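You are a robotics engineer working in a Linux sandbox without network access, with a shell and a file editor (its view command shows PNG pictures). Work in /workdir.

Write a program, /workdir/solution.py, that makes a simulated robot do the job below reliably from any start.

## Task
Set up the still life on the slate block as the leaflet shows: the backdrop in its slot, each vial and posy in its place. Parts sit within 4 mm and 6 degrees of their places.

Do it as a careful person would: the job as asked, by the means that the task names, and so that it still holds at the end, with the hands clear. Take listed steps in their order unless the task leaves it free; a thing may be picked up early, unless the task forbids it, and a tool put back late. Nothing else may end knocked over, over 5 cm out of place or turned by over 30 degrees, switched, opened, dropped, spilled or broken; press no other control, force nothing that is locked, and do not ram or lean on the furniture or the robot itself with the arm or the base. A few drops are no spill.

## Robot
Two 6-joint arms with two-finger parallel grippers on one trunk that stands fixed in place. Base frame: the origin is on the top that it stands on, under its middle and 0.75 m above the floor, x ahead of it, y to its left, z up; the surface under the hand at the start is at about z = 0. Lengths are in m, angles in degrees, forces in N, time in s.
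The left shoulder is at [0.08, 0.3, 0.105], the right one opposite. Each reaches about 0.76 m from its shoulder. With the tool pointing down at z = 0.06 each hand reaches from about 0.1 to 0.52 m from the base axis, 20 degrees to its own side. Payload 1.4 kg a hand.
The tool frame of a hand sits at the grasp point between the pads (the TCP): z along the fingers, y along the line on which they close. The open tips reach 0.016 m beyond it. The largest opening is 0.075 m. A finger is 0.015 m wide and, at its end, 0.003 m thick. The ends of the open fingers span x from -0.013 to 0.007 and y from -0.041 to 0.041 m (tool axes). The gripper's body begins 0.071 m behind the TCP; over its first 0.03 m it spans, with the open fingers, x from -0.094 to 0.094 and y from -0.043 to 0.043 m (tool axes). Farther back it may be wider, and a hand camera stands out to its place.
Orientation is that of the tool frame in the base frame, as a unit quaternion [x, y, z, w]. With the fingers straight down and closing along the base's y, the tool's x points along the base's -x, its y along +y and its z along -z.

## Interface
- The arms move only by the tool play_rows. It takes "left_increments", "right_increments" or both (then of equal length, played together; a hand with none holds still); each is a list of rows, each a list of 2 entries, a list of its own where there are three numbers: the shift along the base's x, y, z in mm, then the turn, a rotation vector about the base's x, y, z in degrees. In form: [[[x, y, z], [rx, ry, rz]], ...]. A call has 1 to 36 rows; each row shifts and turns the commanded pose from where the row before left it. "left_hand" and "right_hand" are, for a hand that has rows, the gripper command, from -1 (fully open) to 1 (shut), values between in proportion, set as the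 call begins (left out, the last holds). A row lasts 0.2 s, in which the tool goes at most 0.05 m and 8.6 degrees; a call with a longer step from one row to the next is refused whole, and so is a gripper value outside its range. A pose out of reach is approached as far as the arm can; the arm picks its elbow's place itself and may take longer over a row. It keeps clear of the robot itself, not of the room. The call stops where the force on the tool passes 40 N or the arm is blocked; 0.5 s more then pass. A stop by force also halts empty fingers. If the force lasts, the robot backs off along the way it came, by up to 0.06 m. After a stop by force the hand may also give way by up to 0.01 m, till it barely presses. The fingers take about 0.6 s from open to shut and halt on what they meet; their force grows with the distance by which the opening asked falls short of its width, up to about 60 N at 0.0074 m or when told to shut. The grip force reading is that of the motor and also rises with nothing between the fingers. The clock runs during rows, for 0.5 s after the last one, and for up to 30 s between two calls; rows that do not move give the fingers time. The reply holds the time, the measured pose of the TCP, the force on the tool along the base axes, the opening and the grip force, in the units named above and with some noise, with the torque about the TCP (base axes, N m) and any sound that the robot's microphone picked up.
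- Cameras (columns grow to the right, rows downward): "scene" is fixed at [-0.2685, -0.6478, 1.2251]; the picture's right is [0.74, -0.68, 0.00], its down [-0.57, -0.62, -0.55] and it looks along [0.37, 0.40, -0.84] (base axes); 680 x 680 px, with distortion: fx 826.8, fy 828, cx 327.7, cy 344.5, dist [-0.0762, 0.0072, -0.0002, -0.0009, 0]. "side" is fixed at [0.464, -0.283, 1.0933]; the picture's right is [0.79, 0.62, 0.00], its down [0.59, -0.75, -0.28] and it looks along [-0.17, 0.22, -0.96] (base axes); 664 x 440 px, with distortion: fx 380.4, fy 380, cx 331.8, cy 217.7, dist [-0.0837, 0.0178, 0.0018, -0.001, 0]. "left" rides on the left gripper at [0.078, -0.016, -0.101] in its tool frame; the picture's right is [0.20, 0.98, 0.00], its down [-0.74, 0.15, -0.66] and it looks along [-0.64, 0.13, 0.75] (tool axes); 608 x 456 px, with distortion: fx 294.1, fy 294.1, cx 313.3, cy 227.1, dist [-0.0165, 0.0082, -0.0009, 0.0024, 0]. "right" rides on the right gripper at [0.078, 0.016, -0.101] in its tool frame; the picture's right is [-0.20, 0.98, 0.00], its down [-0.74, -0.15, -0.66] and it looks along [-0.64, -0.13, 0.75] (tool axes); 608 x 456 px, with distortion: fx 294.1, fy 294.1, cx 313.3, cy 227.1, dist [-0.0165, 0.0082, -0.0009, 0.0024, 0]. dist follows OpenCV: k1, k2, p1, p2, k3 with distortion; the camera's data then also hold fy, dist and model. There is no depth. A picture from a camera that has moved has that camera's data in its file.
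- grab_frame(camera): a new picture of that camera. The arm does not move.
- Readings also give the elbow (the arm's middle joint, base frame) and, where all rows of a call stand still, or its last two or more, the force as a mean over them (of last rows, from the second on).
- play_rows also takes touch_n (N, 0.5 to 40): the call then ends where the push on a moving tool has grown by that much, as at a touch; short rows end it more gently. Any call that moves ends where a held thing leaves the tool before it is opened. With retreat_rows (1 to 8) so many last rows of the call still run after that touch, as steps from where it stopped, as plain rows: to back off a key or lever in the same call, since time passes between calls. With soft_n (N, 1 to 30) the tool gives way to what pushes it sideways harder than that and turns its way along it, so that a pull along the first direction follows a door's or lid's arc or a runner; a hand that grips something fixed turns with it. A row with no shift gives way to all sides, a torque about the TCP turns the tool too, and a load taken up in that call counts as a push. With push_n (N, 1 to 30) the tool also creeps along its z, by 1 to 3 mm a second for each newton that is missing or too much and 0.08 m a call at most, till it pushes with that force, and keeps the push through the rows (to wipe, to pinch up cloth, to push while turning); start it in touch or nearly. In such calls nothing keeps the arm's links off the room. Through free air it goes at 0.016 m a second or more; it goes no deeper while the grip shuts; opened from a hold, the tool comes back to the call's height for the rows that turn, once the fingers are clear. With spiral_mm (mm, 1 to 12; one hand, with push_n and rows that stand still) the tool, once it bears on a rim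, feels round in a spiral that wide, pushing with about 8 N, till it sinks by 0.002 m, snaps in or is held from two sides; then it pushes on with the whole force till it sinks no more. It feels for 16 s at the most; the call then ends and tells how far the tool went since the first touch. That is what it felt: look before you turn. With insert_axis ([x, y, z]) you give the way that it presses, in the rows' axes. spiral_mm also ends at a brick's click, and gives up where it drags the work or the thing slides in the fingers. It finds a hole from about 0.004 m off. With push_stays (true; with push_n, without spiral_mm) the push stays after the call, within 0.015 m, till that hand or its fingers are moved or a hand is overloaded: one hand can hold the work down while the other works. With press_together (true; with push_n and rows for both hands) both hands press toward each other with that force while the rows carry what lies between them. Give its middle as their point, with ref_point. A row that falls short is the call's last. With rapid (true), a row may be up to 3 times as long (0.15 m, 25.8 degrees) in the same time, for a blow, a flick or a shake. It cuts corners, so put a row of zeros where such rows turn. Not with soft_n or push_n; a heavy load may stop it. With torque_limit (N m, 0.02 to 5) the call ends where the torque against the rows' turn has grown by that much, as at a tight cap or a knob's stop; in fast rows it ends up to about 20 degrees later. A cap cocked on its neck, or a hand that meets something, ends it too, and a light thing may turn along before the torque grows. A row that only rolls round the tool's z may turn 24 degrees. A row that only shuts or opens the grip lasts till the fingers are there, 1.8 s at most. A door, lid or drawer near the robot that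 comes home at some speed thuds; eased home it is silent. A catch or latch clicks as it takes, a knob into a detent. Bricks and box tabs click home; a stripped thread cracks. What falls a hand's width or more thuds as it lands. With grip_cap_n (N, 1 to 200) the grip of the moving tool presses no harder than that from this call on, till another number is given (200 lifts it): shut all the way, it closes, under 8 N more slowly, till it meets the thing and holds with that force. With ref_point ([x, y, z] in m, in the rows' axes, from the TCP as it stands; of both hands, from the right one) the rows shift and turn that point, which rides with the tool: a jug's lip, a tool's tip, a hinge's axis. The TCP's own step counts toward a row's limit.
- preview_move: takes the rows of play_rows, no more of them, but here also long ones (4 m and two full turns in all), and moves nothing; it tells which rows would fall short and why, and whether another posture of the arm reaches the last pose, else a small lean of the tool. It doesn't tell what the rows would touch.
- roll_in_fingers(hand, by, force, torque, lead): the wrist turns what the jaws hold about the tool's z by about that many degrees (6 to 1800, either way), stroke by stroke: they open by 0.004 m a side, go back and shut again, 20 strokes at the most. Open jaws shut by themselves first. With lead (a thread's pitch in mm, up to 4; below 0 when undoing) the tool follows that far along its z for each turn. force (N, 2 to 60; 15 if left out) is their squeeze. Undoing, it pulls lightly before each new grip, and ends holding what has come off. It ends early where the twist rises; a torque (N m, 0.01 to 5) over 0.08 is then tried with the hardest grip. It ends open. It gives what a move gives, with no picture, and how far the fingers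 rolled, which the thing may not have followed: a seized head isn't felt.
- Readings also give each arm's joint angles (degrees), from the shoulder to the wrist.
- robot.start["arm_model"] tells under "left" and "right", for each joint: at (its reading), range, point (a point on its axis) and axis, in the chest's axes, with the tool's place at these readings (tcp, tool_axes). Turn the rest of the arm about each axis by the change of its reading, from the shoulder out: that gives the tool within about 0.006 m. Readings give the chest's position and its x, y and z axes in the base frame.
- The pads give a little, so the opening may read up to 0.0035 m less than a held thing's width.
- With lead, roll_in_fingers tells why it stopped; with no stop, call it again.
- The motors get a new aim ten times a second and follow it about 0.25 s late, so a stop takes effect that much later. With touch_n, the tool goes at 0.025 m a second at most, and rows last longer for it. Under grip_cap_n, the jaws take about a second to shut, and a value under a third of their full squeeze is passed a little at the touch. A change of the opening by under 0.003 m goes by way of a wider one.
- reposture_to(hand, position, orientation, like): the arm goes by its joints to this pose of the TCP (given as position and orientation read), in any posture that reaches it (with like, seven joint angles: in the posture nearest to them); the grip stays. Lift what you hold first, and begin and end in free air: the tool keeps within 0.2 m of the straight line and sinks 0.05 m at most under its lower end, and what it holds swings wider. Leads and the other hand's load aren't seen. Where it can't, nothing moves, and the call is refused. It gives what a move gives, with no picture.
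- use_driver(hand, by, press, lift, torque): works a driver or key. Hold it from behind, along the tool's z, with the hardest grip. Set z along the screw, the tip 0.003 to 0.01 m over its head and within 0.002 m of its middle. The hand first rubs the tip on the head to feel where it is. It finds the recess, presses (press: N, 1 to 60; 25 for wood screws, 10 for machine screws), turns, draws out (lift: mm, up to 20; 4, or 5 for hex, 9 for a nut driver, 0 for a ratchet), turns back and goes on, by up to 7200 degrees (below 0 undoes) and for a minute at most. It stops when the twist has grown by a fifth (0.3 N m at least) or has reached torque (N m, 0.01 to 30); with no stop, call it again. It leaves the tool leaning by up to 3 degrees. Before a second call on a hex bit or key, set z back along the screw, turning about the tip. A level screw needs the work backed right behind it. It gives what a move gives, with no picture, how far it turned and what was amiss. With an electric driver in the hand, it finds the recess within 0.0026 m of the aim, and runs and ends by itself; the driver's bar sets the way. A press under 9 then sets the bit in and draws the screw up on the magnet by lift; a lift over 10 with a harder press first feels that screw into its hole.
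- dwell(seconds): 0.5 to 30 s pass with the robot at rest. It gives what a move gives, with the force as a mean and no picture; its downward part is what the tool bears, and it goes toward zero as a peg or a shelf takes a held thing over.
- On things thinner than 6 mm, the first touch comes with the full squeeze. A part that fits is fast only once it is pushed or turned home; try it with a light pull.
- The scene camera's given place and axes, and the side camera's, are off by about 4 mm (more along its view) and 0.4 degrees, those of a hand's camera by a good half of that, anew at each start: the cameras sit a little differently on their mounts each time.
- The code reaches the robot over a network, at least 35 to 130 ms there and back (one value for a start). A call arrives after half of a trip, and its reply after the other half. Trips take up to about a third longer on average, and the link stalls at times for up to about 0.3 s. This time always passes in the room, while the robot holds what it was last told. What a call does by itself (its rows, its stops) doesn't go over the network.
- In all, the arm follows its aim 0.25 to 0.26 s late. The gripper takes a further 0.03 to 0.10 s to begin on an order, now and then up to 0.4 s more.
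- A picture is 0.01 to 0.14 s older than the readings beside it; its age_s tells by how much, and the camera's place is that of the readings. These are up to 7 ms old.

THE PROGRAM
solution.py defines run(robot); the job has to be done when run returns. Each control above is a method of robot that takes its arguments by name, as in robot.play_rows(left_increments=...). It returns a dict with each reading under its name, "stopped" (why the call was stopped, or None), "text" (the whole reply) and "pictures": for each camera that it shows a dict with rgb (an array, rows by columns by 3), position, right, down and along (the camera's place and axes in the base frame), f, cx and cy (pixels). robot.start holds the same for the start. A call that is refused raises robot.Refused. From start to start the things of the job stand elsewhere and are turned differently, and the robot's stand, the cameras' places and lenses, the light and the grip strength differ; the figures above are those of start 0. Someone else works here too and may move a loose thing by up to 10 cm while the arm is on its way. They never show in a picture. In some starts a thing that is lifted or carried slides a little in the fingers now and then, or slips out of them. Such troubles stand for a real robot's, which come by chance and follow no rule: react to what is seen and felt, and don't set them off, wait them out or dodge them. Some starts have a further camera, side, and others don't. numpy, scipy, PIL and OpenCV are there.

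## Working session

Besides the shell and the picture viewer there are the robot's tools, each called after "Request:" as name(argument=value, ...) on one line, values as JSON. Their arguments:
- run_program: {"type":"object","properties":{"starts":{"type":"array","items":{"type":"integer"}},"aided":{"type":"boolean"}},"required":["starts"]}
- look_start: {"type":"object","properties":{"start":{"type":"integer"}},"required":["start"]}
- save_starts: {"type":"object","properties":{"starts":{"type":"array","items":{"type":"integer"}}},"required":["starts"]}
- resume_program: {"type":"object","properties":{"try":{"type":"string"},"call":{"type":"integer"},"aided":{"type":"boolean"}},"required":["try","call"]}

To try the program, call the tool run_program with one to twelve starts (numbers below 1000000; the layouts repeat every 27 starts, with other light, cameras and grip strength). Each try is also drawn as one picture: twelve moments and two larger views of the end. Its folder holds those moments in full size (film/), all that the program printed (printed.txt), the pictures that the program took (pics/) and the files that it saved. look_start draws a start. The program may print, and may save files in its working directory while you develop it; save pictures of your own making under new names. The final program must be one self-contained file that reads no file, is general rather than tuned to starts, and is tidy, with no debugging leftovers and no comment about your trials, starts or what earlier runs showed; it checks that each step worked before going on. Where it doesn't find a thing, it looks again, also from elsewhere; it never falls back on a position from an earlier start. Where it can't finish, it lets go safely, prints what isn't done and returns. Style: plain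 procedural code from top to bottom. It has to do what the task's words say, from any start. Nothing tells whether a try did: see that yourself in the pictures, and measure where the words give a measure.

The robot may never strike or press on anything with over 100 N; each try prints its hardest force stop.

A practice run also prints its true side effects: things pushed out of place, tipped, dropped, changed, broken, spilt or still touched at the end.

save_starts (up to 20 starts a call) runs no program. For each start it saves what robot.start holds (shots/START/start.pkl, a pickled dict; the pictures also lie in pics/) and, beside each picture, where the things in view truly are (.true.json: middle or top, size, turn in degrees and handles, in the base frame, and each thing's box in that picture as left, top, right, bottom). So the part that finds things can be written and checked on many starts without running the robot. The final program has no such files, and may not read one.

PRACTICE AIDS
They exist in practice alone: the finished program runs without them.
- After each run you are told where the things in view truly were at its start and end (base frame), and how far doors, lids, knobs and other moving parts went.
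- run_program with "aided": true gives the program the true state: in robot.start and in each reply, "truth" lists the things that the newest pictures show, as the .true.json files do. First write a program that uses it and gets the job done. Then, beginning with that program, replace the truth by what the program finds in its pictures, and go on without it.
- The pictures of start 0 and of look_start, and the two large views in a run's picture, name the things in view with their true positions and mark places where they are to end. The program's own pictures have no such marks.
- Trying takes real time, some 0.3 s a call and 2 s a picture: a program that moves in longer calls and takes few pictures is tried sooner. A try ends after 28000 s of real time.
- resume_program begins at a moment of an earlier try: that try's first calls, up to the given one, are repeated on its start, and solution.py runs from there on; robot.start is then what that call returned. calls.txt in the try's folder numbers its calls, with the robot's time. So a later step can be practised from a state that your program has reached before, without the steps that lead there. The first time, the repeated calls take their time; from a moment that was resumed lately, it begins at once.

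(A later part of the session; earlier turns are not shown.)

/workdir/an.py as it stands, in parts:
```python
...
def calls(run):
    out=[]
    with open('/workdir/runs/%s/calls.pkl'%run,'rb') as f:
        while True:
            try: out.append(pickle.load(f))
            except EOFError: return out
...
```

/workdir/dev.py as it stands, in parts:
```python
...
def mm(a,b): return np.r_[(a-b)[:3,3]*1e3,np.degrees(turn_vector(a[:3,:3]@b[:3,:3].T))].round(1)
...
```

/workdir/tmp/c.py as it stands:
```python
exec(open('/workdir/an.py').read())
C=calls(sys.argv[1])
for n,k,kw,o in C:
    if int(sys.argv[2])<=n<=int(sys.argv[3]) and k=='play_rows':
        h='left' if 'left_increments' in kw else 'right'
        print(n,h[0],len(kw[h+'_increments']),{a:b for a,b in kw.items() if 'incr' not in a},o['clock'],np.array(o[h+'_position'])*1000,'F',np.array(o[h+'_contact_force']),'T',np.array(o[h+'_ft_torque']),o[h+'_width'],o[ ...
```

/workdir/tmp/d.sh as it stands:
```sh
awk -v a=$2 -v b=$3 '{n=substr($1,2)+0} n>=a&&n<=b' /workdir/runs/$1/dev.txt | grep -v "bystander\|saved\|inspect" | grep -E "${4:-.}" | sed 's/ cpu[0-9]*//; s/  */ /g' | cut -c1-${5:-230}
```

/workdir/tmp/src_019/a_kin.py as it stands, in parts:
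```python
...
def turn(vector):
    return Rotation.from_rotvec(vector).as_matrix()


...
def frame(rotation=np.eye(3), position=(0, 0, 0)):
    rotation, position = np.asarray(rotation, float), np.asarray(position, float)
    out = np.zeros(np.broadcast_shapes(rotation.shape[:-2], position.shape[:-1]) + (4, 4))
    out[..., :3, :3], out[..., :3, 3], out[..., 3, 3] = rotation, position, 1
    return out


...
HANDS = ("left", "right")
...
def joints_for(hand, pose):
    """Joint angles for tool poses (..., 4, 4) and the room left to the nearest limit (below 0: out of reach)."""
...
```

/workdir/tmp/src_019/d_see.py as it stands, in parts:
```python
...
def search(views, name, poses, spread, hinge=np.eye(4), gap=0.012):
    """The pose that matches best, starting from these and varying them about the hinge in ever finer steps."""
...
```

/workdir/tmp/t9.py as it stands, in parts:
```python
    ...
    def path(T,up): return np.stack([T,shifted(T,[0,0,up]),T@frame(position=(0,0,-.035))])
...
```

```bash
cd /workdir && sh tmp/d.sh 019_start29 60 200 "." 250 | head -70
```

```text
[61 176s] PLAN board 0.021 left (0,170,40) None
[77 214s] gripped board change [-0. 0. -0. 0. 0. 0.] width 0.0021 miss [ 2.4 -0.5 4.8 -0.3 -1. 0.1]
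[86 225s] measured board 2 in tool [ 5.15 -1.44 0.14 0.14 -3.31 0.29] sd [2.9 0.42 3.42 0.15 0.77 0.14] chi 14.3 true err [ 3.7 -0.3 -2.8] tilt 3.0/0
[92 246s] OFFER board 1 (4, 9) 1.0 [-4.4 -1.4 3.9] [-0.8 -0.5 -6.1] [-5.4 3.3 -7.1] [ 5.1 1.1 -7.6] true off [ 1.9 0.3 17. ] tilt 3
[94 254s] deep [-4.8 -0.3 14.6 -0.3 -0.6 -0.2]
[94 254s] TROUBLE the board jams on its way in ['work_on', 'bring', 'set_in', 'lower'] 
[102 266s] measured board 4 in tool [-7.91 -0.6 4.22 -0.04 3.53 -0.25] sd [0.67 0.39 0.63 0.1 0.11 0.1 ] chi 41.4 true err [ 0.2 -0.4 -1.1] tilt 10.6/11
[102 266s] PLAN board 0.014 left held None
[111 280s] measured board 1 in tool [13.48 -2.05 8.2 0.65 -6.91 0.07] sd [6.41 0.76 4.41 0.39 1.64 0.17] chi 40.5 true err [ -3. 1.2 -14.8] tilt 6.5/0
[111 280s] PLAN board 0.012 left held None
[111 280s] HANDOVER 0.012 (80,100,-100)
[115 287s] measured board 3 in tool [-11.23 -1.32 -8.7 -0.24 6.18 -0.58] sd [1.68 0.54 0.93 0.14 0.27 0.13] chi 96.5 true err [ 2.6 -1. -2.5] tilt 28.0/28
[128 307s] gripped board change [-0.3 -2. 1.2 0.5 0. -0.1] width 0.0021 miss [ 0.8 0.1 0.9 -0.1 -0.1 0.2]
[132 318s] HANDOVER 0.02 (0,190,-50)
[136 320s] measured board 3 in tool [-0.89 0.38 -1.14 -0.14 0.01 0.09] sd [0.54 0.43 0.82 0.14 0.11 0.11] chi 1.0 true err [-0.1 -0.4 0.8] tilt 41.0/41
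[136 320s] firm [-0.76 0.44 -0.86 -0.17 0.01 0.09] true err [ 0.1 -0.6 0.6] tilt 41.0/41
[150 347s] gripped board change [-0.1 -0.1 -0.5 -0. 0.2 0.1] width 0.0021 miss [-1. -0. 0.9 -0.2 0. 0. ]
[162 367s] measured board 3 in tool [10.55 -1.4 0.81 0.08 -2.9 0.13] sd [3.23 0.4 2.72 0.16 0.76 0.14] chi 20.3 true err [ 0.7 0.3 -7.7] tilt 2.1/1
[162 367s] PLAN board 0.014 left held None
[166 370s] measured board 3 in tool [ 5.29 -0.98 1.88 0.39 -1.53 0.31] sd [3.26 0.44 2.75 0.17 0.66 0.15] chi 5.2 true err [ 1.4 -0.7 -13.3] tilt 1.0/3
[166 370s] firm [ 1.27 -0.82 -0.55 0.47 -1.06 0.34] true err [ 1.2 -0.8 -8.7] tilt 0.5/3
[174 398s] OFFER board 0 (4, 9) 1.0 [-4.6 -1.6 4.1] [-1.3 -1. -2.8] [ 0.7 4.9 -8.7] [ -1.8 -2.7 -10.3] [-0.9 0. -7.7] true off [ 0.1 1.2 24. ] tilt 3
[178 400s] measured board 2 in tool [-1.51 -1.33 -5.08 0.13 0.65 0.13] sd [3.42 0.39 3.2 0.15 0.66 0.12] chi 4.7 true err [ 4.6 -0.4 -3.3] tilt 0.9/2
[178 400s] firm [ 0.85 -1.13 -1.53 0.2 0.5 0.17] true err [ 3.3 -0.6 -7.5] tilt 1.0/2
[183 417s] OFFER board 1 (4, 9) 1.0 [-6.1 -1.1 5.5] [-0.9 -2.8 -6.4] [ -1.3 -0.5 -11.2] [ 3.2 -0.9 -13. ] true off [ 1. 0.8 17. ] tilt 3
[185 424s] deep [ 0.1 0.1 8. 0.1 -0.7 -0.2]
[195 442s] BALANCE [1, 0, 1] [-6. 0.4 2.5] true [-7. 0.2 10. ] tilt 7
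```

```bash
cd /workdir && sh tmp/d.sh 019_start43 60 170 "." 250 | head -40; echo; sh tmp/d.sh 019_start36 420 600 "." 220 | head -60
```

```text
[63 170s] PLAN board 0.018 right (-30,140,90) None
[77 204s] gripped board change [-0.1 -0. 0. 0. -0. 0. ] width 0.0021 miss [-0.8 -0.7 -1.3 -0.2 -0.1 -0.1]
[78 206s] HANDOVER 0.02 (30,210,-50)
[82 210s] measured board 3 in tool [ 3.29 0.4 -0.14 0.01 0.2 -0. ] sd [1.55 0.41 1.05 0.17 0.26 0.13] chi 2.5 true err [ 0.3 -0.2 -1.2] tilt 32.9/33
[82 210s] firm [ 1.57 0.34 -0.16 0.02 0.2 -0. ] true err [ 1.1 -0. 0.3] tilt 32.9/33
[95 229s] gripped board change [-0.8 -0.4 1.3 0.1 -0. 0.1] width 0.002 miss [-0.3 -0.9 -0.2 0. 0. -0.2]
[107 248s] measured board 3 in tool [10.59 -0.66 5.81 -0.09 0.16 -0.08] sd [1.09 0.44 1.49 0.14 0.58 0.15] chi 51.3 true err [ 3.1 1. -10.3] tilt 1.1/1
[107 248s] PLAN board 0.014 left held None
[111 252s] measured board 3 in tool [ 6.75 -0.34 8.64 0.16 1.4 -0.11] sd [1.52 0.57 2.85 0.18 0.94 0.17] chi 32.5 true err [ 3.2 0.1 -21.7] tilt 2.2/1
[111 252s] PLAN board 0.014 left held None
[115 255s] measured board 3 in tool [ 8.46 -1.32 0.9 -0.04 -1.07 -0.14] sd [0.91 0.46 1.64 0.14 0.32 0.15] chi 28.3 true err [ 5.5 0.8 -28.2] tilt 0.6/1
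[115 255s] PLAN board 0.014 left held None
[119 259s] measured board 3 in tool [ 0.33 -0.2 4.04 -0.15 -1.92 0.01] sd [0.92 0.51 1.86 0.15 0.42 0.18] chi 6.3 true err [ -1.6 0.8 -30.5] tilt 1.4/1
[119 259s] firm [ 1.09 -0.56 1.45 -0.27 -1.64 -0.07] true err [ 1.5 1. -29.6] tilt 1.1/1
[126 283s] OFFER board 1 (4, 9) 1.0 [-7.4 -2.1 3.8] [ 1.5 0.8 -8.1] [-2.7 -2.1 -9.3] [ 2.9 -0.1 -14.5] true off [ 0.7 -0.2 36. ] tilt 1
[127 285s] deep [-8. 0.9 -3.7 0.4 1.3 -0.1]
[135 297s] BALANCE [1, 0, 1] [-0.4 3. 0.3] true [-1.1 2.4 0. ] tilt 2
[139 308s] TROUBLE the left hand has no hold of the board ['work_on', 'bring', 'set_in', 'lower', 'balance', 'settle', 'carry_along'] 
[144 311s] try board [ 171. -140. 8.] [0. 0. 1.] [1, 0, 1, 0]
[144 311s] try board [ 229. -295. 6.] [-0.01 0. 1. ] [0, 1, -1, 0]
[144 311s] FOUND board [ 170.63 -140.51 8.21] [-0.02 -0.02 1. ] true err [0.7 0.5 0.2] tilt 1.4/2
[147 320s] confirmed board true err [0.7 0.5 0.2] tilt 1.4/2
[147 320s] STRAIGHTEN board 0.02 left (-30,210,70)
[160 336s] gripped board change [-0. 0. -0. -0. -0. -0.] width 0.002 miss [-1. 0. -0.3 0.1 0. -0.1]
[161 338s] deep [-0.9 -0.5 -0.1 0.5 0.3 -0.2]
[168 346s] BALANCE [0, 0, 1] [-0. -2.3 -0.2] true [ 0.3 -2.4 0. ] tilt 1

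[432 867s] measured pink 3 in tool [ -1.36 1.53 -12.12 -0.09 6.6 0.01] sd [5.34 0.54 1.45 0.67 0.48 0.34] chi 90.6 true err [ 1.6 -2.2 0.7] tilt 91.8/92
[434 873s] down [ 0.1 -0.8 7.8 0.3 0.1 0.3] true err [ 1.5 -2.6 0.3] tilt 85.4/85
[437 878s] TROUBLE the right hand was stopped as it withdrew ['work_on', 'bring', 'put_down', 'withdraw'] 
[442 880s] try pink [212. 187. 5.] [ 0.62 -0.78 0.08] [0, 0, 1, 1]
[442 880s] try pink [215. 197. 20.] [ 0.55 -0.83 0. ] [0, 0, 1, 1]
[442 880s] FOUND pink [215.93 184.97 3.77] [ 0.59 -0.8 0.09] true err [ 2.2 -0. -1.5] tilt 84.7/85
[452 901s] confirmed pink true err [ 3.2 -0.9 0.2] tilt 85.2/85
[452 901s] PLAN pink 0.013 left (-6,104,82) None
[466 925s] gripped pink change [ 0.1 0.2 -0.1 -0.1 -0.1 -0.5] width 0.0044 miss [-0.1 -0.1 -0.1 0. 0. -0.1]
[476 936s] measured pink 2 in tool [ 0.19 0.04 -1.31 0.01 0.74 -0.11] sd [7.96 0.77 5.63 0.68 3.37 0.49] chi 0.1 true err [ 1.4 -1.1 0.8] tilt 1.2/0
[476 936s] firm [ 0.01 0.18 -0.1 -0.01 0.07 -0.03] true err [1.2 0.1 0.9] tilt 0.6/0
[490 961s] measured pink 6 in tool [ 0.54 -0.15 0.81 0.02 -0.24 -0.1 ] sd [3.19 0.51 0.7 0.68 0.26 0.26] chi 0.3 true err [ 1.7 -3. -0.7] tilt 29.1/29
[490 961s] firm [ 0.02 -0.17 0.66 0.02 -0.24 -0.1 ] true err [ 1.5 -2.9 -0.2] tilt 29.1/29
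[490 961s] PLAN pink 0.014 left held None
[500 977s] measured pink 2 in tool [ 0.19 0.04 -1.39 0.02 0.42 -0.17] sd [7.96 0.77 5.61 0.68 3.37 0.49] chi 0.1 true err [ 0.9 -1.3 0.8] tilt 1.1/1
[500 977s] firm [ 0.01 0.18 -0.1 0.01 0.04 -0.12] true err [ 0.6 -0. 0.9] tilt 0.8/1
[505 995s] OFFER pink 1 (4, 0) -1.0 [-0. -0.7 7.2] [-0.3 -1.1 0.6] [-1.8 -3.5 -9.3] [ 0.1 0.5 -16.5] true off [ 1.4 0.9 34. ] tilt 1
[509 995s] measured pink 3 in tool [ 0.19 0.03 -1.36 0.02 0.66 -0.15] sd [7.96 0.77 5.59 0.68 3.37 0.49] chi 0.1 true err [-0.7 -0.4 0.5] tilt 1.5/1
[509 995s] firm [ 0.01 0.17 -0.1 0. 0.06 -0.08] true err [-1. 0.8 0.6] tilt 1.0/1
[510 1002s] deep [0.1 0.5 1.4 0.1 0.2 0.1]
[511 1005s] rest [-0.7 0.4 0.2 0. 0.1 0. ] true off [-0.3 -0.6 0. ] tilt 0
[519 1017s] REVIEW pink 4 [ 0.4 5.2 -0.2] true [0.7 4.4 0. ] tilt 3
[519 1017s] STRAIGHTEN pink 0.016 left (0,104,82)
[533 1041s] gripped pink change [ 0. 0. -0. 0. -0. -0.] width 0.0106 miss [-0.3 -0.7 1.5 -0.3 -0.2 -0.1]
[534 1043s] deep [ 1.9 -0.3 -0.2 -0.2 -0.2 0.1]
[535 1046s] rest [ 1.4 0.2 -0.2 -0. -0.2 -0.1] true off [0.1 0.3 0. ] tilt 2
[543 1058s] REVIEW pink 4 [-4.2 0.7 -0.2] true [-4. 0.9 0. ] tilt 3
[543 1058s] STRAIGHTEN pink 0.017 right (0,104,-50)
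[564 1109s] gripped pink change [ 0. 0. 0. -0. 0. -0.] width 0.0053 miss [ 0.5 3. 10.8 -0.1 -0.2 -0.6]
[565 1111s] deep [ 2.6 -3.1 9. 0.2 -0.6 -0.6]
[565 1111s] TROUBLE the pink posy jams on its way in ['work_on', 'straighten', 'lower'] 
[568 1116s] TROUBLE the pink posy doesn't come free ['recover', 'back_off', 'rise'] 
[584 1149s] measured pink 8 in tool [-0. -0.55 -3.55 -0.03 1.27 -0.06] sd [3.04 0.31 2.53 0.54 0.39 0.46] chi 4.6 true err [ 2.1 -1.1 -0.1] tilt 2.9/3
[584 1149s] firm [-1.23 -0.54 -1.93 -0.05 1. -0.08] true err [ 2.1 -1.4 -2.1] tilt 3.1/3
[584 1149s] PLAN pink 0.008 right held None
[596 1175s] measured pink 2 in tool [ 0.25 -0. 0.92 -0. 0.51 -0. ] sd [4.36 1. 3.82 0.69 0.6 0.69] chi 0.5 true err [-0.2 0.2 -1.4] tilt 0.3/0
[596 1175s] firm [ 0.51 -0.03 0.63 0.01 0.42 0.01] true err [-0.1 0.1 -1. ] tilt 0.2/0
```

```bash
cd /workdir && awk '$1>=103 && $1<=119 && $3=="board"' runs/019_start43/sight.txt; echo; awk '(($1>=82 && $1<=86)||($1>=107&&$1<=111)||($1>=158&&$1<=178)) && $3=="board"' runs/019_start29/sight.txt; ls runs/019_start43/job* runs/019_start29/job*; cat tmp/ov2.py
```

```text
105 v/052_scene.png board 1 60 68
106 v/053_side.png board 1 55 55
107 v/054_left.png board 1 40 42
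109 v/055_scene.png board 1 67 72
110 v/056_side.png board 1 48 48
111 v/057_left.png board 1 37 47
113 v/058_scene.png board 1 65 73
114 v/059_side.png board 1 59 59
115 v/060_left.png board 1 37 59
117 v/061_scene.png board 1 68 78
118 v/062_side.png board 1 52 54
119 v/063_left.png board 1 37 60

84 v/042_scene.png board 1 82 82
85 v/043_side.png board 0 23 23
86 v/044_left.png board 1 32 39
109 v/052_scene.png board 1 86 90
110 v/053_side.png board 0 24 24
111 v/054_left.png board 0 30 41
160 v/076_scene.png board 1 83 84
161 v/077_side.png board 1 31 31
162 v/078_left.png board 1 27 32
164 v/079_scene.png board 1 81 85
165 v/080_side.png board 1 25 25
166 v/081_left.png board 1 26 30
176 v/082_scene.png board 1 88 88
177 v/083_side.png board 0 23 23
178 v/084_left.png board 1 25 30
runs/019_start29/job_061_cal.pkl
runs/019_start29/job_086_board.pkl
runs/019_start29/job_094_trouble.pkl
runs/019_start29/job_111_board.pkl
runs/019_start29/job_162_board.pkl
runs/019_start29/job_166_board.pkl
runs/019_start29/job_178_board.pkl
runs/019_start29/job_225_blue.pkl
runs/019_start29/job_260_orange.pkl
runs/019_start29/job_296_green.pkl
runs/019_start29/job_325_trouble.pkl
runs/019_start29/job_342_board.pkl
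runs/019_start29/job_433_yellow.pkl
runs/019_start29/job_459_yellow.pkl
runs/019_start29/job_565_teal.pkl
runs/019_start29/job_588_teal.pkl
runs/019_start29/job_665_pink.pkl
runs/019_start29/job_690_pink.pkl
runs/019_start29/job_735_end.pkl
runs/019_start43/job_063_cal.pkl
runs/019_start43/job_107_board.pkl
runs/019_start43/job_111_board.pkl
runs/019_start43/job_115_board.pkl
runs/019_start43/job_119_board.pkl
runs/019_start43/job_139_trouble.pkl
runs/019_start43/job_214_blue.pkl
runs/019_start43/job_249_orange.pkl
runs/019_start43/job_284_green.pkl
runs/019_start43/job_433_yellow.pkl
runs/019_start43/job_510_pink.pkl
runs/019_start43/job_514_pink.pkl
runs/019_start43/job_520_pink.pkl
runs/019_start43/job_561_teal.pkl
runs/019_start43/job_586_teal.pkl
runs/019_start43/job_627_end.pkl
# python tmp/ov2.py RUN:jobtag:name:view,view ...   overlays of logged fits
exec(open('/workdir/an.py').read())
ims=[]
for a in sys.argv[1:]:
    run,tag,name,vs=a.split(':'); job=restore(None,sorted(glob.glob('/workdir/runs/%s/job_*%s*.pkl'%(run,tag)))[0])
    for k in vs.split(','):
        v=DEV['views'][int(k)-1]
        f=sorted([f for n,w,f in job['log'] if n==name and w is v],key=lambda f:-f['hits'])
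        ims.append(overlay(v,name,f[0]['pose'] if f else job['world'][name],420,'%s %s %s %s'%(run[4:],k,v['name'],'%d/%d'%(f[0]['hits'],f[0]['visible']) if f else '-')))
mont(ims,3,'ov.png')
```

```bash
cd /workdir && python tmp/c.py 019_start36 544 570 | cut -c1-220
```

```text
544 l 29 {} 1065.3 [263.  299.4 293.4] F [-0.1 -0.6  0.9] T [-0.01 -0.01  0.02] 0.0246 0.1 []
545 r 1 {'right_hand': 0.1466666666666666} 1066.5 [ 256.9 -294.1  297.2] F [ 0.5 -0.1 -0.9] T [-0.01  0.01  0.05] 0.032 0.1 []
546 r 28 {} 1073.2 [ 182.9 -194.9  160.9] F [ 0.  -0.8  0.9] T [-0.01 -0.02 -0.03] 0.032 0.0 []
550 r 8 {} 1076.2 [ 214.6 -256.   133.3] F [-0.3 -1.1 -0.3] T [-0.01  0.04 -0.03] 0.032 0.0 []
554 r 17 {} 1081.1 [ 215.2 -254.8  132.9] F [-0.6 -0.1 -0.1] T [ 0.01  0.03 -0.01] 0.032 0.0 []
555 r 13 {} 1084.3 [ 216.6 -254.1  131.2] F [ 0.2 -1.  -0.7] T [ 0.01  0.01 -0.03] 0.032 0.1 []
556 r 13 {} 1087.5 [ 216.2 -253.2  130.9] F [ 0.2 -0.7 -1.1] T [ 0.01 -0.01  0.  ] 0.032 0.1 []
557 r 13 {} 1090.7 [ 215.7 -253.2  130.1] F [-0.6 -1.2  0. ] T [-0.02  0.03 -0.02] 0.032 0.0 []
558 r 8 {} 1092.8 [ 247.2 -272.3  124.1] F [ 0.1 -0.2 -0.2] T [-0.01  0.05 -0.04] 0.032 0.0 []
559 r 13 {} 1096.0 [ 247.8 -272.4  124.3] F [-0.5  0.1  0. ] T [-0.03  0.   -0.01] 0.032 0.0 []
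560 r 13 {} 1099.2 [ 248.5 -272.2  124.1] F [ 0.1 -0.8  0.3] T [0.   0.03 0.01] 0.032 0.1 []
561 r 13 {} 1102.4 [ 248.5 -272.5  124.4] F [ 0.4 -0.8 -0.4] T [-0.02  0.02  0.01] 0.032 0.1 []
562 r 13 {} 1105.5 [ 248.4 -272.3  124.1] F [-1.  -0.8  0.1] T [ 0.02  0.01 -0.02] 0.032 0.0 []
563 r 1 {'right_hand': 0.5733333333333333} 1107.1 [ 248.5 -272.4  124.2] F [0.4 0.  0.6] T [0.02 0.01 0.02] 0.0161 0.0 []
564 r 4 {'right_hand': 1.0, 'grip_cap_n': 12} 1109.2 [ 248.3 -272.6  124.3] F [-0.1 -0.1 -0.8] T [-0.05  0.03  0.01] 0.0053 11.7 []
565 r 6 {} 1111.0 [ 243.6 -272.1  134.2] F [ 1.2 -0.1  0.2] T [0.01 0.04 0.  ] 0.0057 14.1 []
567 r 8 {} 1115.3 [ 245.4 -268.6  169.5] F [ 0.3  0.  -0.8] T [-0.01  0.01  0.05] 0.0057 14.4 []
568 r 7 {} 1116.3 [ 247.1 -265.7  186.3] F [-1.1 -1.2 -1.1] T [ 0.07 -0.02 -0.03] 0.0057 14.6 []
570 r 25 {} 1124.2 [ 190.3 -119.7  164.4] F [-1.1 -1.2 -2.4] T [-0.05 -0.03  0.03] 0.0057 14.3 []
```

```bash
cd /workdir && python tmp/ov2.py 019_start43:119:board:52,53,54,57,60,63 && echo ok
cat > tmp/t34.py <<'EOF'
exec(open('/workdir/an.py').read())
C=calls(sys.argv[1]); a,b=int(sys.argv[2]),int(sys.argv[3]); hand=sys.argv[4]
aim=None
for n,k,kw,o in C:
    if hand+'_position' not in o: continue
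    read=frame(Rotation.from_quat(o[hand+'_orientation']).as_matrix(),o[hand+'_position'])
    if aim is None: aim=read
    if k=='play_rows' and hand+'_increments' in kw:
        for s,r in kw[hand+'_increments']: aim=frame(turn(np.radians(r))@aim[:3,:3],aim[:3,3]+np.array(s)/1000)
        msg=[l for l in o['text'].split('\n') if l[:4] not in('left','righ','ches','cloc','trut')]
        if a<=n<=b or msg: print(n,len(kw[hand+'_increments']),'aim-read',mm(aim,read),'dq',np.degrees(joints_for(hand,aim)[0]-joints_for(hand,read)[0]).round(1),'q',np.round(o[hand+'_joint angles']),str(msg)[:150])
        if o['stopped'] or 'out of reach' in o['text']: aim=read
EOF
python tmp/t34.py 019_start36 425 600 right
```

```text
ok
425 7 aim-read [ 1.7  2.2  2.8  0.2 -0.4 -0.3] dq [ 0.   0.3 -1.1  0.5 -0.2  0.4] q [ 62.  39.   0.  68.  76. 104. 114.] []
433 17 aim-read [ 0.   0.9  3.9  0.4 -0.4 -0.3] dq [ 0.1 -0.5 -0.1  0.1 -0.1  0.5] q [ 64.  44.   0.  67.  76. 110. 117.] []
434 6 aim-read [-0.2  1.6 -4.9  0.1 -0.5 -0.5] dq [ 0.3  0.3  0.6 -1.  -0.3  0.8] q [ 64.  43.   0.  69.  75. 110. 117.] []
435 5 aim-read [-4.9 -2.3 -5.5 -0.7  1.  -0.5] dq [0.2 0.4 0.5 0.4 0.6 0.7] q [ 64.  43.   0.  69.  74. 111. 118.] []
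436 4 aim-read [-6.8 -3.8 -5.8 -1.1  1.5 -0.3] dq [0.2 0.5 0.4 0.9 1.  0.5] q [ 64.  43.   0.  69.  73. 112. 118.] []
437 7 aim-read [-8.6  3.7 37.4  0.5 -0.5 -0.3] dq [ 1.3 -1.3 -6.3  7.5 -0.1  1.7] q [ 64.  43.   0.  68.  74. 112. 118.] []
444 2 aim-read [ 0.4 -0.9 -1.4 -0.2  0.1 -0.2] dq [-0.1  0.1  0.1  0.  -0.   0.1] q [ 64.  43.   0.  68.  74. 112. 118.] []
445 7 aim-read [-6.6 -4.2  8.8 -2.   0.6 -0.8] dq [ 0.7  1.  -3.6  5.3 -0.2  1.6] q [ 64.  41.   0.  64.  78. 111. 118.] []
446 19 aim-read [  1.6  -0.9 -12.   -1.2  -1.1  -0.2] dq [ 1.3 -2.6  5.  -3.6 -1.9  0.2] q [ -2. -32.   0.  93.  76.  87.   1.] []
449 21 aim-read [  0.8  -2.8 -13.4  -0.6  -1.2  -0.3] dq [ 0.3  0.7  2.6 -3.2 -1.4 -0.2] q [ 72.  15.   0. 105.  26. 120.  34.] []
451 11 aim-read [  0.1   0.3 -12.5   0.4  -1.7  -0.2] dq [ 0.6  1.2  2.5 -4.5 -1.7 -0.5] q [ 83.  17.   0. 110.  12. 118.  -3.] []
453 21 aim-read [  0.   -2.2 -15.1  -1.3  -0.2  -0.5] dq [ 1.  -2.4  5.2 -3.  -2.   0.2] q [ -1. -32.   0.  93.  76.  86.   1.] []
478 15 aim-read [ -0.9   0.5 -13.    0.7  -1.1  -0.4] dq [-0.1 -4.1 10.3 -7.9  0.6  0.8] q [  1.  34.   0.  45.  84.  37. -60.] []
483 8 aim-read [-0.2 -0.5 -9.7  1.  -1.7 -0.8] dq [-0.3 -4.2  9.6 -8.9  0.8  1.9] q [ -2.  28.   0.  54.  80.  25. -79.] []
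485 9 aim-read [  5.4  -2.2 -21.4   1.2  -0.2  -0.4] dq [-0.4 -2.2  9.4 -8.5  1.2  1.2] q [  -8.   30.    0.   49.   82.   21. -107.] []
487 10 aim-read [  0.2  -2.2 -10.    0.4  -1.6  -1. ] dq [-0.3 -3.3  8.  -7.3  0.   1.3] q [  2.  27.   0.  59.  70.  36. -66.] []
489 9 aim-read [  1.4  -0.9 -11.6   1.5  -1.5  -0.4] dq [-0.4 -2.   7.2 -8.9  1.3  2.4] q [  0.  27.   0.  68.  60.  17. -91.] []
491 20 aim-read [  0.3  -2.  -14.   -1.1  -0.3  -0.6] dq [ 0.9 -2.3  4.9 -3.  -1.8  0.3] q [ -1. -32.   0.  93.  76.  87.   1.] []
545 1 aim-read [  0.5  -1.9 -13.6  -1.1  -0.3  -0.5] dq [ 0.9 -2.2  4.8 -2.9 -1.8  0.2] q [ -1. -32.   0.  93.  76.  87.   1.] []
546 28 aim-read [  1.2  -0.2 -12.9   1.5   0.    1.1] dq [-0.3 -2.3  3.8 -3.9 -0.1 -1.7] q [ 90. -29.   0. 129.  86. 122. -65.] []
550 8 aim-read [  1.8   0.6 -12.8   1.4  -0.2   1.3] dq [-0.2 -0.9  2.9 -4.6 -0.5 -1.8] q [ 76. -17.   0. 140.  85. 132. -60.] []
554 17 aim-read [  1.2  -0.5 -12.5   1.4   0.    1.1] dq [-0.2 -1.2  2.9 -4.3 -0.3 -1.8] q [ 76. -17.   0. 140.  85. 132. -60.] []
555 13 aim-read [  0.8   0.3 -14.    1.3   0.4   1.4] dq [-0.  -1.1  3.1 -4.6 -0.  -2.2] q [ 76. -18.   0. 141.  84. 132. -61.] []
556 13 aim-read [  1.1  -0.2 -14.    0.9   0.5   1.4] dq [-0.2 -0.9  3.1 -4.5 -0.1 -2.5] q [ 76. -18.   0. 141.  84. 132. -61.] []
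557 13 aim-read [  1.6  -0.4 -13.3   1.2   0.2   1.3] dq [-0.4 -1.1  3.  -4.6 -0.3 -2.3] q [ 76. -18.   0. 141.  84. 132. -61.] []
558 8 aim-read [  2.7  -0.8 -11.9   1.    0.1   1.6] dq [-1.3 -2.   3.2 -5.2  0.1 -4.3] q [ 61. -24.   0. 144.  72. 137. -81.] []
559 13 aim-read [  2.1  -0.7 -12.2   1.    0.2   1.2] dq [-1.1 -1.5  3.1 -4.9  0.2 -3.5] q [ 61. -25.   0. 144.  72. 137. -82.] []
560 13 aim-read [  1.1  -1.5 -12.6   1.2  -0.    1.1] dq [-0.9 -1.8  3.3 -4.8  0.2 -3. ] q [ 61. -25.   0. 144.  72. 137. -83.] []
561 13 aim-read [  1.   -1.1 -13.1   0.8   0.3   1.2] dq [-0.8 -1.4  3.2 -4.6  0.3 -3.1] q [ 61. -25.   0. 144.  72. 136. -83.] []
562 13 aim-read [  1.   -1.3 -13.    0.9   0.2   1.1] dq [-0.9 -1.5  3.3 -4.7  0.3 -3. ] q [ 61. -25.   0. 144.  72. 136. -83.] []
563 1 aim-read [  0.9  -1.2 -13.1   1.    0.2   1.3] dq [-0.8 -1.7  3.3 -4.7  0.3 -3.2] q [ 61. -25.   0. 144.  72. 136. -83.] []
564 4 aim-read [  1.1  -1.  -13.2   1.    0.2   1.2] dq [-0.9 -1.5  3.3 -4.8  0.3 -3.1] q [ 61. -25.   0. 144.  72. 136. -83.] []
565 6 aim-read [  0.8  -1.9 -11.8   0.8  -0.5   1.2] dq [-0.4 -1.7  3.5 -4.4 -0.4 -2.2] q [ 63. -25.   0. 143.  75. 138. -77.] []
567 8 aim-read [ -0.   -1.6 -13.    1.    0.1   0.9] dq [-0.4 -1.8  3.3 -4.   0.2 -2.1] q [ 63. -26.   0. 135.  84. 138. -77.] []
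568 7 aim-read [ 0.1 -1.2  5.6 -0.1  0.6  1. ] dq [-0.3 -1.1 -1.   1.   0.2 -2. ] q [ 63. -25.   0. 131.  87. 137. -76.] []
570 25 aim-read [ 2.2  6.7 -1.5  1.1 -0.1 -1.7] dq [-0.1  0.4 -0.2 -1.2  0.6  1.7] q [49. -2.  0. 97. 84. 89. 21.] []
571 24 aim-read [-0.1  0.7 -0.4  0.3  0.4 -0.2] dq [ 0.  -0.2  0.7 -0.7  0.5  0.4] q [ 37.  20.   0.  67.  81.  44. 112.] []
586 22 aim-read [-1.6 -5.6 -2.9 -0.9 -1.1  1.5] dq [ 0.6 -1.   1.3 -0.2 -1.3 -1. ] q [54. -6.  0. 98. 83. 82. 21.] []
587 21 aim-read [ 0.6  0.1 -2.4  0.2 -0.6  0.1] dq [ 0.2 -0.4  0.9 -0.8 -0.5  0.1] q [ 67. -27.   0. 123.  85. 114. -53.] []
591 13 aim-read [-0.2 -0.2 -1.7 -0.  -0.5  0.4] dq [ 0.4 -0.6  0.9 -0.5 -0.5  0. ] q [ 62. -36.   0. 133.  86. 138. -90.] []
597 5 aim-read [-0.9 -0.2 -4.1  0.9  0.1  0. ] dq [-0.1 -0.8  1.  -1.   0.5 -0.1] q [ 56. -36.   0. 133.  81. 134. -98.] []
598 13 aim-read [-0.5  1.7 -3.2  0.5  0.   0.1] dq [ 0.4 -0.   0.6 -0.6  0.3  0.5] q [ 56. -37.   0. 134.  81. 134. -99.] []
599 13 aim-read [ 0.2  0.4 -3.   0.5 -0.1  0.2] dq [-0.1 -0.6  0.8 -1.1  0.2 -0.5] q [ 56. -36.   0. 134.  80. 133. -98.] []
600 11 aim-read [-0.6  0.  -6.8  0.4  0.3  0.1] dq [-0.1 -0.4  1.5 -1.4  0.5 -0.2] q [ 56. -37.   0. 136.  78. 133. -99.] []
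```

View /workdir/tmp/ov.png

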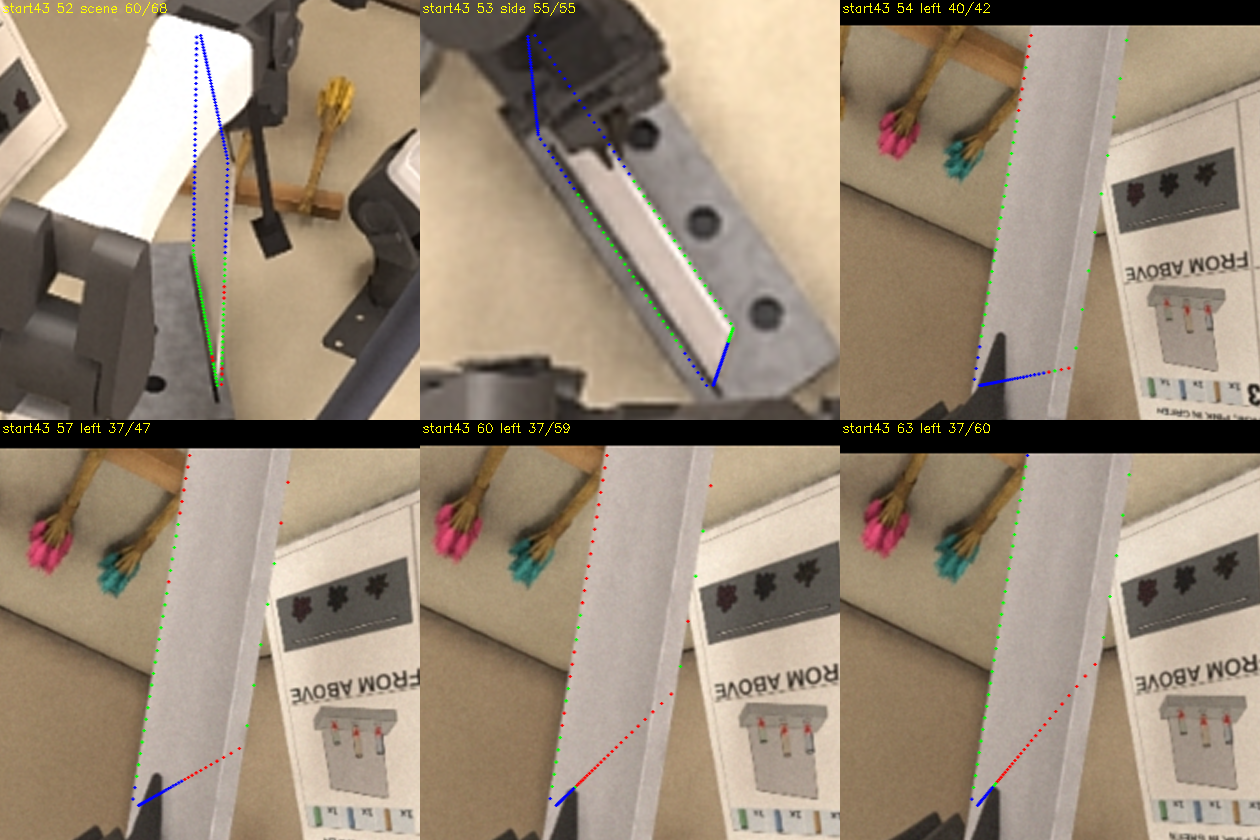

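```bash
cd /workdir && cat > tmp/t35.py <<'EOF'
exec(open('/workdir/an.py').read())
for run in sorted(glob.glob('/workdir/runs/01[3-9]*')):
    run=os.path.basename(run)
    try: C=calls(run)
    except Exception: continue
    aim={}; pend={}
    for n,k,kw,o in C:
        if 'left_position' not in o: continue
        for hand in HANDS:
            read=frame(Rotation.from_quat(o[hand+'_orientation']).as_matrix(),o[hand+'_position'])
            aim.setdefault(hand,read)
            if k=='play_rows' and hand+'_increments' in kw:
                for s,r in kw[hand+'_increments']: aim[hand]=frame(turn(np.radians(r))@aim[hand][:3,:3],aim[hand][:3,3]+np.array(s)/1000)
                if hand in pend:
                    pend[hand].append(mm(aim[hand],read))
                    if len(pend[hand])==6: print('      after',np.median(pend.pop(hand),0))
                if o['stopped'] or 'out of reach' in o['text']:
                    print(run,n,hand,mm(aim[hand],read),o['stopped'],[l for l in o['text'].split('\n') if 'reach' in l])
                    aim[hand]=read; pend[hand]=[]
EOF
python tmp/t35.py | cut -c1-330 | tail -40
```

```text
013_start10 221 left [  42.9   75.8 -108.2    9.5  -25.5   31.4] None ['left hand out of reach, approached as far as the arm can: row 6 (row 6: the arm would meet the other arm; short by 0.014 m and 2.0 degrees)']
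013_start10 257 left [  63.3  -29.8 -141.5   25.7   66.8    9.1] None ["left hand out of reach, approached as far as the arm can: row 9 (row 9: the arm would meet the robot's body; short by 0.038 m and 7.0 degrees)"]
013_start10 258 left [ 28.   10.8 -32.2  15.9  37.4  22.2] None ["left hand out of reach, approached as far as the arm can: row 11 (row 11: the arm would meet the robot's body; short by 0.008 m and 6.0 degrees)"]
013_start10 262 left [-1.1 -0.8  1.2 -0.2 -0.5 -0.4] None ["left hand out of reach, approached as far as the arm can: row 1 (row 1: the arm would meet the robot's body; short by 0.012 m and 2.0 degrees)"]
013_start10 263 left [-3.4  3.9 -3.   1.4  3.9  1.2] None ["left hand out of reach, approached as far as the arm can: row 1 (row 1: the arm would meet the robot's body; short by 0.01 m and 4.0 degrees)"]
013_start10 264 left [ 0.   0.  -0.1 -0.1 -0.1 -0.1] None ["left hand out of reach, approached as far as the arm can: row 1 (row 1: the arm would meet the robot's body; short by 0.008 m and 1.0 degrees)"]
013_start10 265 left [ 0.   0.   0.   0.2 -0.   0. ] None ["left hand out of reach, approached as far as the arm can: row 1 (row 1: the arm would meet the robot's body; short by 0.01 m and 1.0 degrees)"]
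013_start10 266 left [-211.6  -57.4  361.6  -29.  -108.    11.9] None ["left hand out of reach, approached as far as the arm can: row 1 (row 1: the arm would meet the robot's body; short by 0.029 m and 8.0 degrees)"]
      after [2.25 4.35 0.35 0.25 0.1  1.  ]
014_start1 705 left [-47.4  -8.2 117.2  -5.6  -5.7   2.5] stopped in row 19 (left hand): the held thing left the tool; the commanded pose is now the measured one []
      after [-3.55 -4.2  -4.   -0.55  1.25 -0.6 ]
014_start26 530 left [ -37.3 -148.2  122.3   -8.2  123.2   58.1] stopped in row 7 (left hand): the held thing left the tool; the commanded pose is now the measured one []
014_start26 538 left [-96.7  14.5 218.   20.5   0.5  76.2] None ['left hand out of reach, approached as far as the arm can: row 1 (row 1: joint 4 at its end (1 is at the shoulder); short by 0.015 m and 5.0 degrees)']
      after [-0.35 -0.55 -0.55 -0.3   0.    0.2 ]
014_start26 559 left [-3.9  5.1  0.6  0.3 -0.   0.2] None ['left hand out of reach, approached as far as the arm can: row 6 (row 6: joint 6 at its end (1 is at the shoulder); short by 0.007 m and 0.0 degrees)']
      after [-0.05 -2.95 -0.6  -0.4  -0.65  0.25]
014_start6 471 right [-0.8 -1.3  0.6 -0.5  0.3 -0.1] stopped in row 1 (right hand): the held thing left the tool; the commanded pose is now the measured one []
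      after [ 0.05  0.1  -0.15  0.    0.    0.  ]
014_start6 690 right [ 13.9 -22.1 -26.6 -16.1  20.7  -1.4] stopped in row 9 (right hand): the held thing left the tool; the commanded pose is now the measured one []
      after [ 0.25 -2.5  -4.8  -0.35 -2.2  -0.4 ]
016_start30 169 right [ 0.1  1.2  4.8  0.5 -1.  -0.2] stopped in row 21 (right hand): the arm was blocked; the commanded pose is now the measured one []
      after [-2.1  -0.25  1.1   0.35  0.05 -0.15]
016_start30 663 right [ 2.8 -0.3 -6.5  0.6  1.3  0.1] stopped in row 23 (right hand): the arm was blocked; the commanded pose is now the measured one []
019_start36 437 right [-8.6  3.7 37.4  0.5 -0.5 -0.3] None ['right hand out of reach, approached as far as the arm can: row 2 (row 2: joint 6 at its end (1 is at the shoulder); short by 0.013 m and 1.0 degrees)']
019_start36 445 right [-6.6 -4.2  8.8 -2.   0.6 -0.8] None ['right hand out of reach, approached as far as the arm can: row 3 (row 3: joint 6 at its end (1 is at the shoulder); short by 0.009 m and 1.0 degrees)']
      after [  0.05  -0.7  -12.75  -0.1   -1.15  -0.35]
019_start36 568 right [ 0.1 -1.2  5.6 -0.1  0.6  1. ] None ['right hand out of reach, approached as far as the arm can: row 2 (row 2: joint 4 at its end (1 is at the shoulder); short by 0.005 m and 0.0 degrees)']
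      after [-0.15 -0.05 -2.05  0.25 -0.3   0.05]
```

```bash
cd /workdir && cat > tmp/t36.py <<'EOF'
import glob,re,numpy as np
D={}
for f in sorted(glob.glob('/workdir/runs/01[5-9]*/dev.txt')):
    name=None
    for l in open(f):
        m=re.search(r'\] (OFFER|STRAIGHTEN) (\w+)',l)
        if m: name=m.group(2); how=m.group(1)
        m=re.search(r'deep \[(.*?)\]',l)
        if m:
            v=np.array(m.group(1).split(),float); k='board' if name=='board' else 'vial' if name in('blue','orange','green') else 'posy'
            D.setdefault((k,how),[]).append((v[2],f.split('/')[3][1:].replace('_start','s'),l.split()[0][1:],v[0],v[1]))
for k,v in D.items():
    z=np.array([a[0] for a in v]); v.sort()
    print(k,len(v),np.percentile(z,[5,25,50,75,95]).round(1)); print('   low',[(float(a[0]),a[1],a[2]) for a in v[:5]]); print('   high',[(float(a[0]),a[1],a[2]) for a in v[-6:]])
EOF
python tmp/t36.py; sh tmp/d.sh 019_start37 200 420 "REVIEW|TROUBLE|STRAI|FOUND|OFFER|deep|gripped" 200
```

```text
('board', 'OFFER') 27 [-0.2  0.5  0.8  1.5  6.3]
   low [(-3.7, '19s43', '127'), (-0.3, '16s31', '115'), (0.1, '18s61', '91'), (0.2, '18s58', '114'), (0.3, '16s51', '161')]
   high [(1.6, '19s39', '117'), (1.7, '18s79', '126'), (2.0, '19s29', '351'), (2.2, '18s62', '114'), (8.0, '19s29', '185'), (14.6, '19s29', '94')]
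('vial', 'OFFER') 51 [-0.8 -0.   0.5  1.2  2.6]
   low [(-1.7, '19s36', '215'), (-1.1, '16s52', '289'), (-0.8, '16s35', '180'), (-0.7, '16s28', '137'), (-0.6, '16s30', '375')]
   high [(2.1, '16s34', '170'), (2.2, '19s43', '290'), (2.3, '16s51', '246'), (2.8, '16s28', '205'), (2.8, '16s30', '292'), (2.9, '19s37', '249')]
('posy', 'OFFER') 53 [-0.3  1.3  2.2  3.1  7.4]
   low [(-0.7, '19s32', '451'), (-0.6, '16s31', '420'), (-0.5, '16s28', '329'), (-0.1, '16s31', '332'), (-0.1, '19s42', '455')]
   high [(5.0, '16s28', '448'), (6.0, '16s31', '468'), (7.4, '19s37', '411'), (7.4, '19s40', '309'), (8.8, '16s33', '657'), (9.7, '16s33', '620')]
('board', 'STRAIGHTEN') 20 [-0.2  0.1  0.6  1.8  5.4]
   low [(-2.3, '16s52', '163'), (-0.1, '19s43', '161'), (-0.0, '16s33', '266'), (-0.0, '16s35', '437'), (-0.0, '16s51', '383')]
   high [(1.6, '16s51', '184'), (2.3, '16s33', '285'), (2.3, '16s52', '313'), (3.0, '16s35', '263'), (4.9, '16s33', '308'), (14.9, '19s29', '325')]
('posy', 'STRAIGHTEN') 5 [-0.2 -0.1  0.   1.1  7.4]
   low [(-0.2, '19s36', '534'), (-0.1, '16s51', '724'), (-0.0, '19s40', '513'), (1.1, '19s29', '496'), (9.0, '19s36', '565')]
   high [(-0.2, '19s36', '534'), (-0.1, '16s51', '724'), (-0.0, '19s40', '513'), (1.1, '19s29', '496'), (9.0, '19s36', '565')]
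[210 441s] OFFER orange 1 (8, 0) -1.0 [-1.8 -0.6 4.6] [-4.3 -0.5 -2.2] [-1. -2.4 -7.3] [ -1.1 0. -14.7] true off [0.3 0.7 7. ] tilt 1
[211 443s] deep [-0.7 -0.4 0.4 0.4 0.5 -0.4]
[219 452s] REVIEW orange 3 [-0.1 -0.1 1. ] true [-0.7 0.5 0. ] tilt 0
[233 481s] gripped green change [ 0. 0.1 0. 0. -0. 0. ] width 0.0189 miss [-0.4 -0.2 -0.2 0.4 -0. 0.1]
[248 517s] OFFER green 1 (8, 0) 1.0 [-2.9 0.8 3.6] [-2.2 0.7 -2.6] [ 0.7 0.9 -5.6] [ -0.3 0.6 -11.6] true off [-0.2 -1. 10. ] tilt 1
[249 519s] deep [-0.1 -0. 2.9 0.2 0.2 0. ]
[256 528s] REVIEW green 1 [-0.2 0. 1. ] true [-0.4 -0. -0. ] tilt 0
[259 528s] REVIEW board 1 [0.4 0. 0.2] true [1. 0.8 0. ] tilt 0
[272 554s] gripped yellow change [-0. -0.1 0. -0. 0. -0. ] width 0.0065 miss [-0.8 0.3 -1. 0.1 0.3 -0.1]
[289 589s] OFFER yellow 1 (4, 0) -1.0 [ 1.6 -0.9 7.2] [-1.1 1.6 -5. ] [ -0.9 -0.6 -14.4] true off [-2. 0.9 53. ] tilt 1
[294 597s] deep [-0.4 0.7 1.3 -0.2 0.3 -0.1]
[302 605s] REVIEW yellow 4 [-0.2 -1.5 -0. ] true [-0.6 -0.9 0. ] tilt 0
[312 624s] TROUBLE no longer seen where it was: pink posy ['work_on', 'bring', 'reach_and_grip', 'glance'] 
[317 627s] FOUND pink [ 337.95 -302.67 19.67] [-0.32 -0.95 0. ] true err [10.5 0.7 -0.3] tilt 90.0/90
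[337 662s] gripped teal change [ 0. -0. -0. 0. -0. -0.] width 0.006 miss [-0.1 -1. 0.4 0.2 -0. -0. ]
[354 698s] OFFER teal 0 (4, 0) -1.0 [-0.2 -0.2 6.7] [-0.6 1.5 -7.5] [ 0.7 -1.6 -5.9] true off [ 7.5 -15.2 77. ] tilt 11
[363 713s] OFFER teal 1 (4, 0) -1.0 [0.2 1. 7.1] [-0. -0.3 -5.7] [ 2. 2. -7.8] true off [ 6.1 -13.4 76. ] tilt 10
[368 719s] deep [-0.2 -0.5 1.1 -0.1 -0.7 0. ]
[376 727s] REVIEW teal 4 [-0.3 0. -0. ] true [-0.7 0.5 0. ] tilt 1
[390 757s] gripped pink change [ 0. -0. -0. -0. 0. 0.] width 0.0109 miss [-0.5 -0.5 -0.4 0.2 -0.1 0.1]
[406 792s] OFFER pink 1 (4, 0) -1.0 [ 0.6 -0.9 5.9] [-1.1 -0.9 -3. ] [-1.4 -2.1 -7.4] [ -3.7 0.6 -10.5] true off [-1.2 -1.2 33. ] tilt 1
[411 800s] deep [ 3.9 -3.1 7.4 -0.7 -1. 0. ]
[419 808s] REVIEW pink 3 [-1.1 -2.1 -0. ] true [-1. -2.2 0. ] tilt 1
```

```bash
cd /workdir && sh tmp/d.sh 019_start37 125 200 "REVIEW|TROUBLE|STRAI|FOUND|OFFER|deep|gripped|try|confirmed" 200;  awk '$1>=145 && $1<=158 && $3=="blue"' runs/019_start37/sight.txt; grep -h "measured" runs/019*/dev.txt | sed 's/  */ /g' | awk '{for(i=1;i<=NF;i++) if($i=="chi" && $(i+1)>=12) print}' | grep -v board | cut -c1-220
```

```text
[141 324s] OFFER blue 1 (8, 0) 1.0 [-1.8 -0. 5.8] [ 1. 1.5 -3.6] [ 1.3 0.9 -6.7] [ 0.4 0.1 -15.4] true off [-0.8 0.1 7. ] tilt 2
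[142 327s] deep [-0.7 -0.3 1. 0.3 0.2 -0. ]
[154 348s] REVIEW blue 1 [ 0.3 0.4 26.3] true [-0. 1.3 0. ] tilt 0
[154 348s] STRAIGHTEN blue 0.02 right (-1,62,-60)
[168 373s] gripped blue change [ 0. 0. -0. 0. 0. -0.] width 0.0 miss [-0.8 -0.5 2.5 -0.3 -0.3 -0.1]
[168 373s] TROUBLE the right hand has no hold of the blue vial ['work_on', 'straighten', 'reach_and_grip', 'carry_along'] 
[180 388s] try blue [381. -64. 8.] [-0. 0. 1.] [1, 1, 0, 0]
[180 388s] try blue [385. -70. 0.] [0. 0. 1.] [1, -1, 0, 0]
[180 388s] FOUND blue [381.49 -64.52 8.23] [-0. -0. 1.] true err [ 0.2 -1.3 0.2] tilt 0.1/0
[180 388s] confirmed blue true err [ 0.2 -1.3 0.2] tilt 0.1/0
[193 408s] gripped orange change [-0. 0.1 0. -0. -0. -0. ] width 0.0184 miss [-1. -0.4 0.6 0.2 -0. 0.1]
147 v/066_left.png blue 1 23 41
148 v/067_right.png blue -1 13 89
150 v/069_side.png blue 0 11 13
152 v/070_right.png blue 0 24 45
154 v/071_right.png blue 1 26 45
[260 551s cpu88] measured yellow 3 in tool [-0.89 0.33 1.67 -0.03 3.92 0.04] sd [5.21 0.41 0.84 0.68 0.43 0.24] chi 13.5 true err [-0.5 0.7 0.2] tilt 4.0/4
[430 860s cpu137] measured teal 6 in tool [ 1.2 -0.21 0.11 0.05 -5.44 0.12] sd [6.81 0.59 2.7 0.66 1.14 0.52] chi 15.0 true err [0.1 0.5 1.8] tilt 3.0/3
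[432 867s cpu127] measured pink 3 in tool [ -1.36 1.53 -12.12 -0.09 6.6 0.01] sd [5.34 0.54 1.45 0.67 0.48 0.34] chi 90.6 true err [ 1.6 -2.2 0.7] tilt 91.8/92
[256 508s cpu79] measured yellow 3 in tool [-1.07 -0.53 -1.57 0.04 5.6 0.06] sd [4.95 0.55 1.07 0.68 0.43 0.26] chi 26.6 true err [ 0.3 2.4 -0.2] tilt 90.8/91
[345 672s cpu103] measured teal 3 in tool [ 0.99 -0.46 -1.01 0.03 6.89 -0.02] sd [4.54 0.4 0.74 0.68 0.3 0.25] chi 42.0 true err [-0.6 0.9 0.8] tilt 92.0/92
[510 949s cpu153] measured pink 2 in tool [ 3.69 0.07 5.83 0.04 -10.84 0.06] sd [5.12 1. 4.79 0.69 1.25 0.69] chi 50.2 true err [-0.9 6.8 -1.5] tilt 10.8/0
[514 954s cpu155] measured pink 3 in tool [-3.27 -0.04 -6.51 0.03 10.01 0.04] sd [5.82 0.9 3.07 0.67 1.06 0.65] chi 54.9 true err [ 0.6 -0.1 2.1] tilt 10.2/11
```

```bash
cd /workdir && python tmp/ov2.py 019_start37:168:blue:66,67,68,69,70,71 && echo ok
```

```text
ok
```

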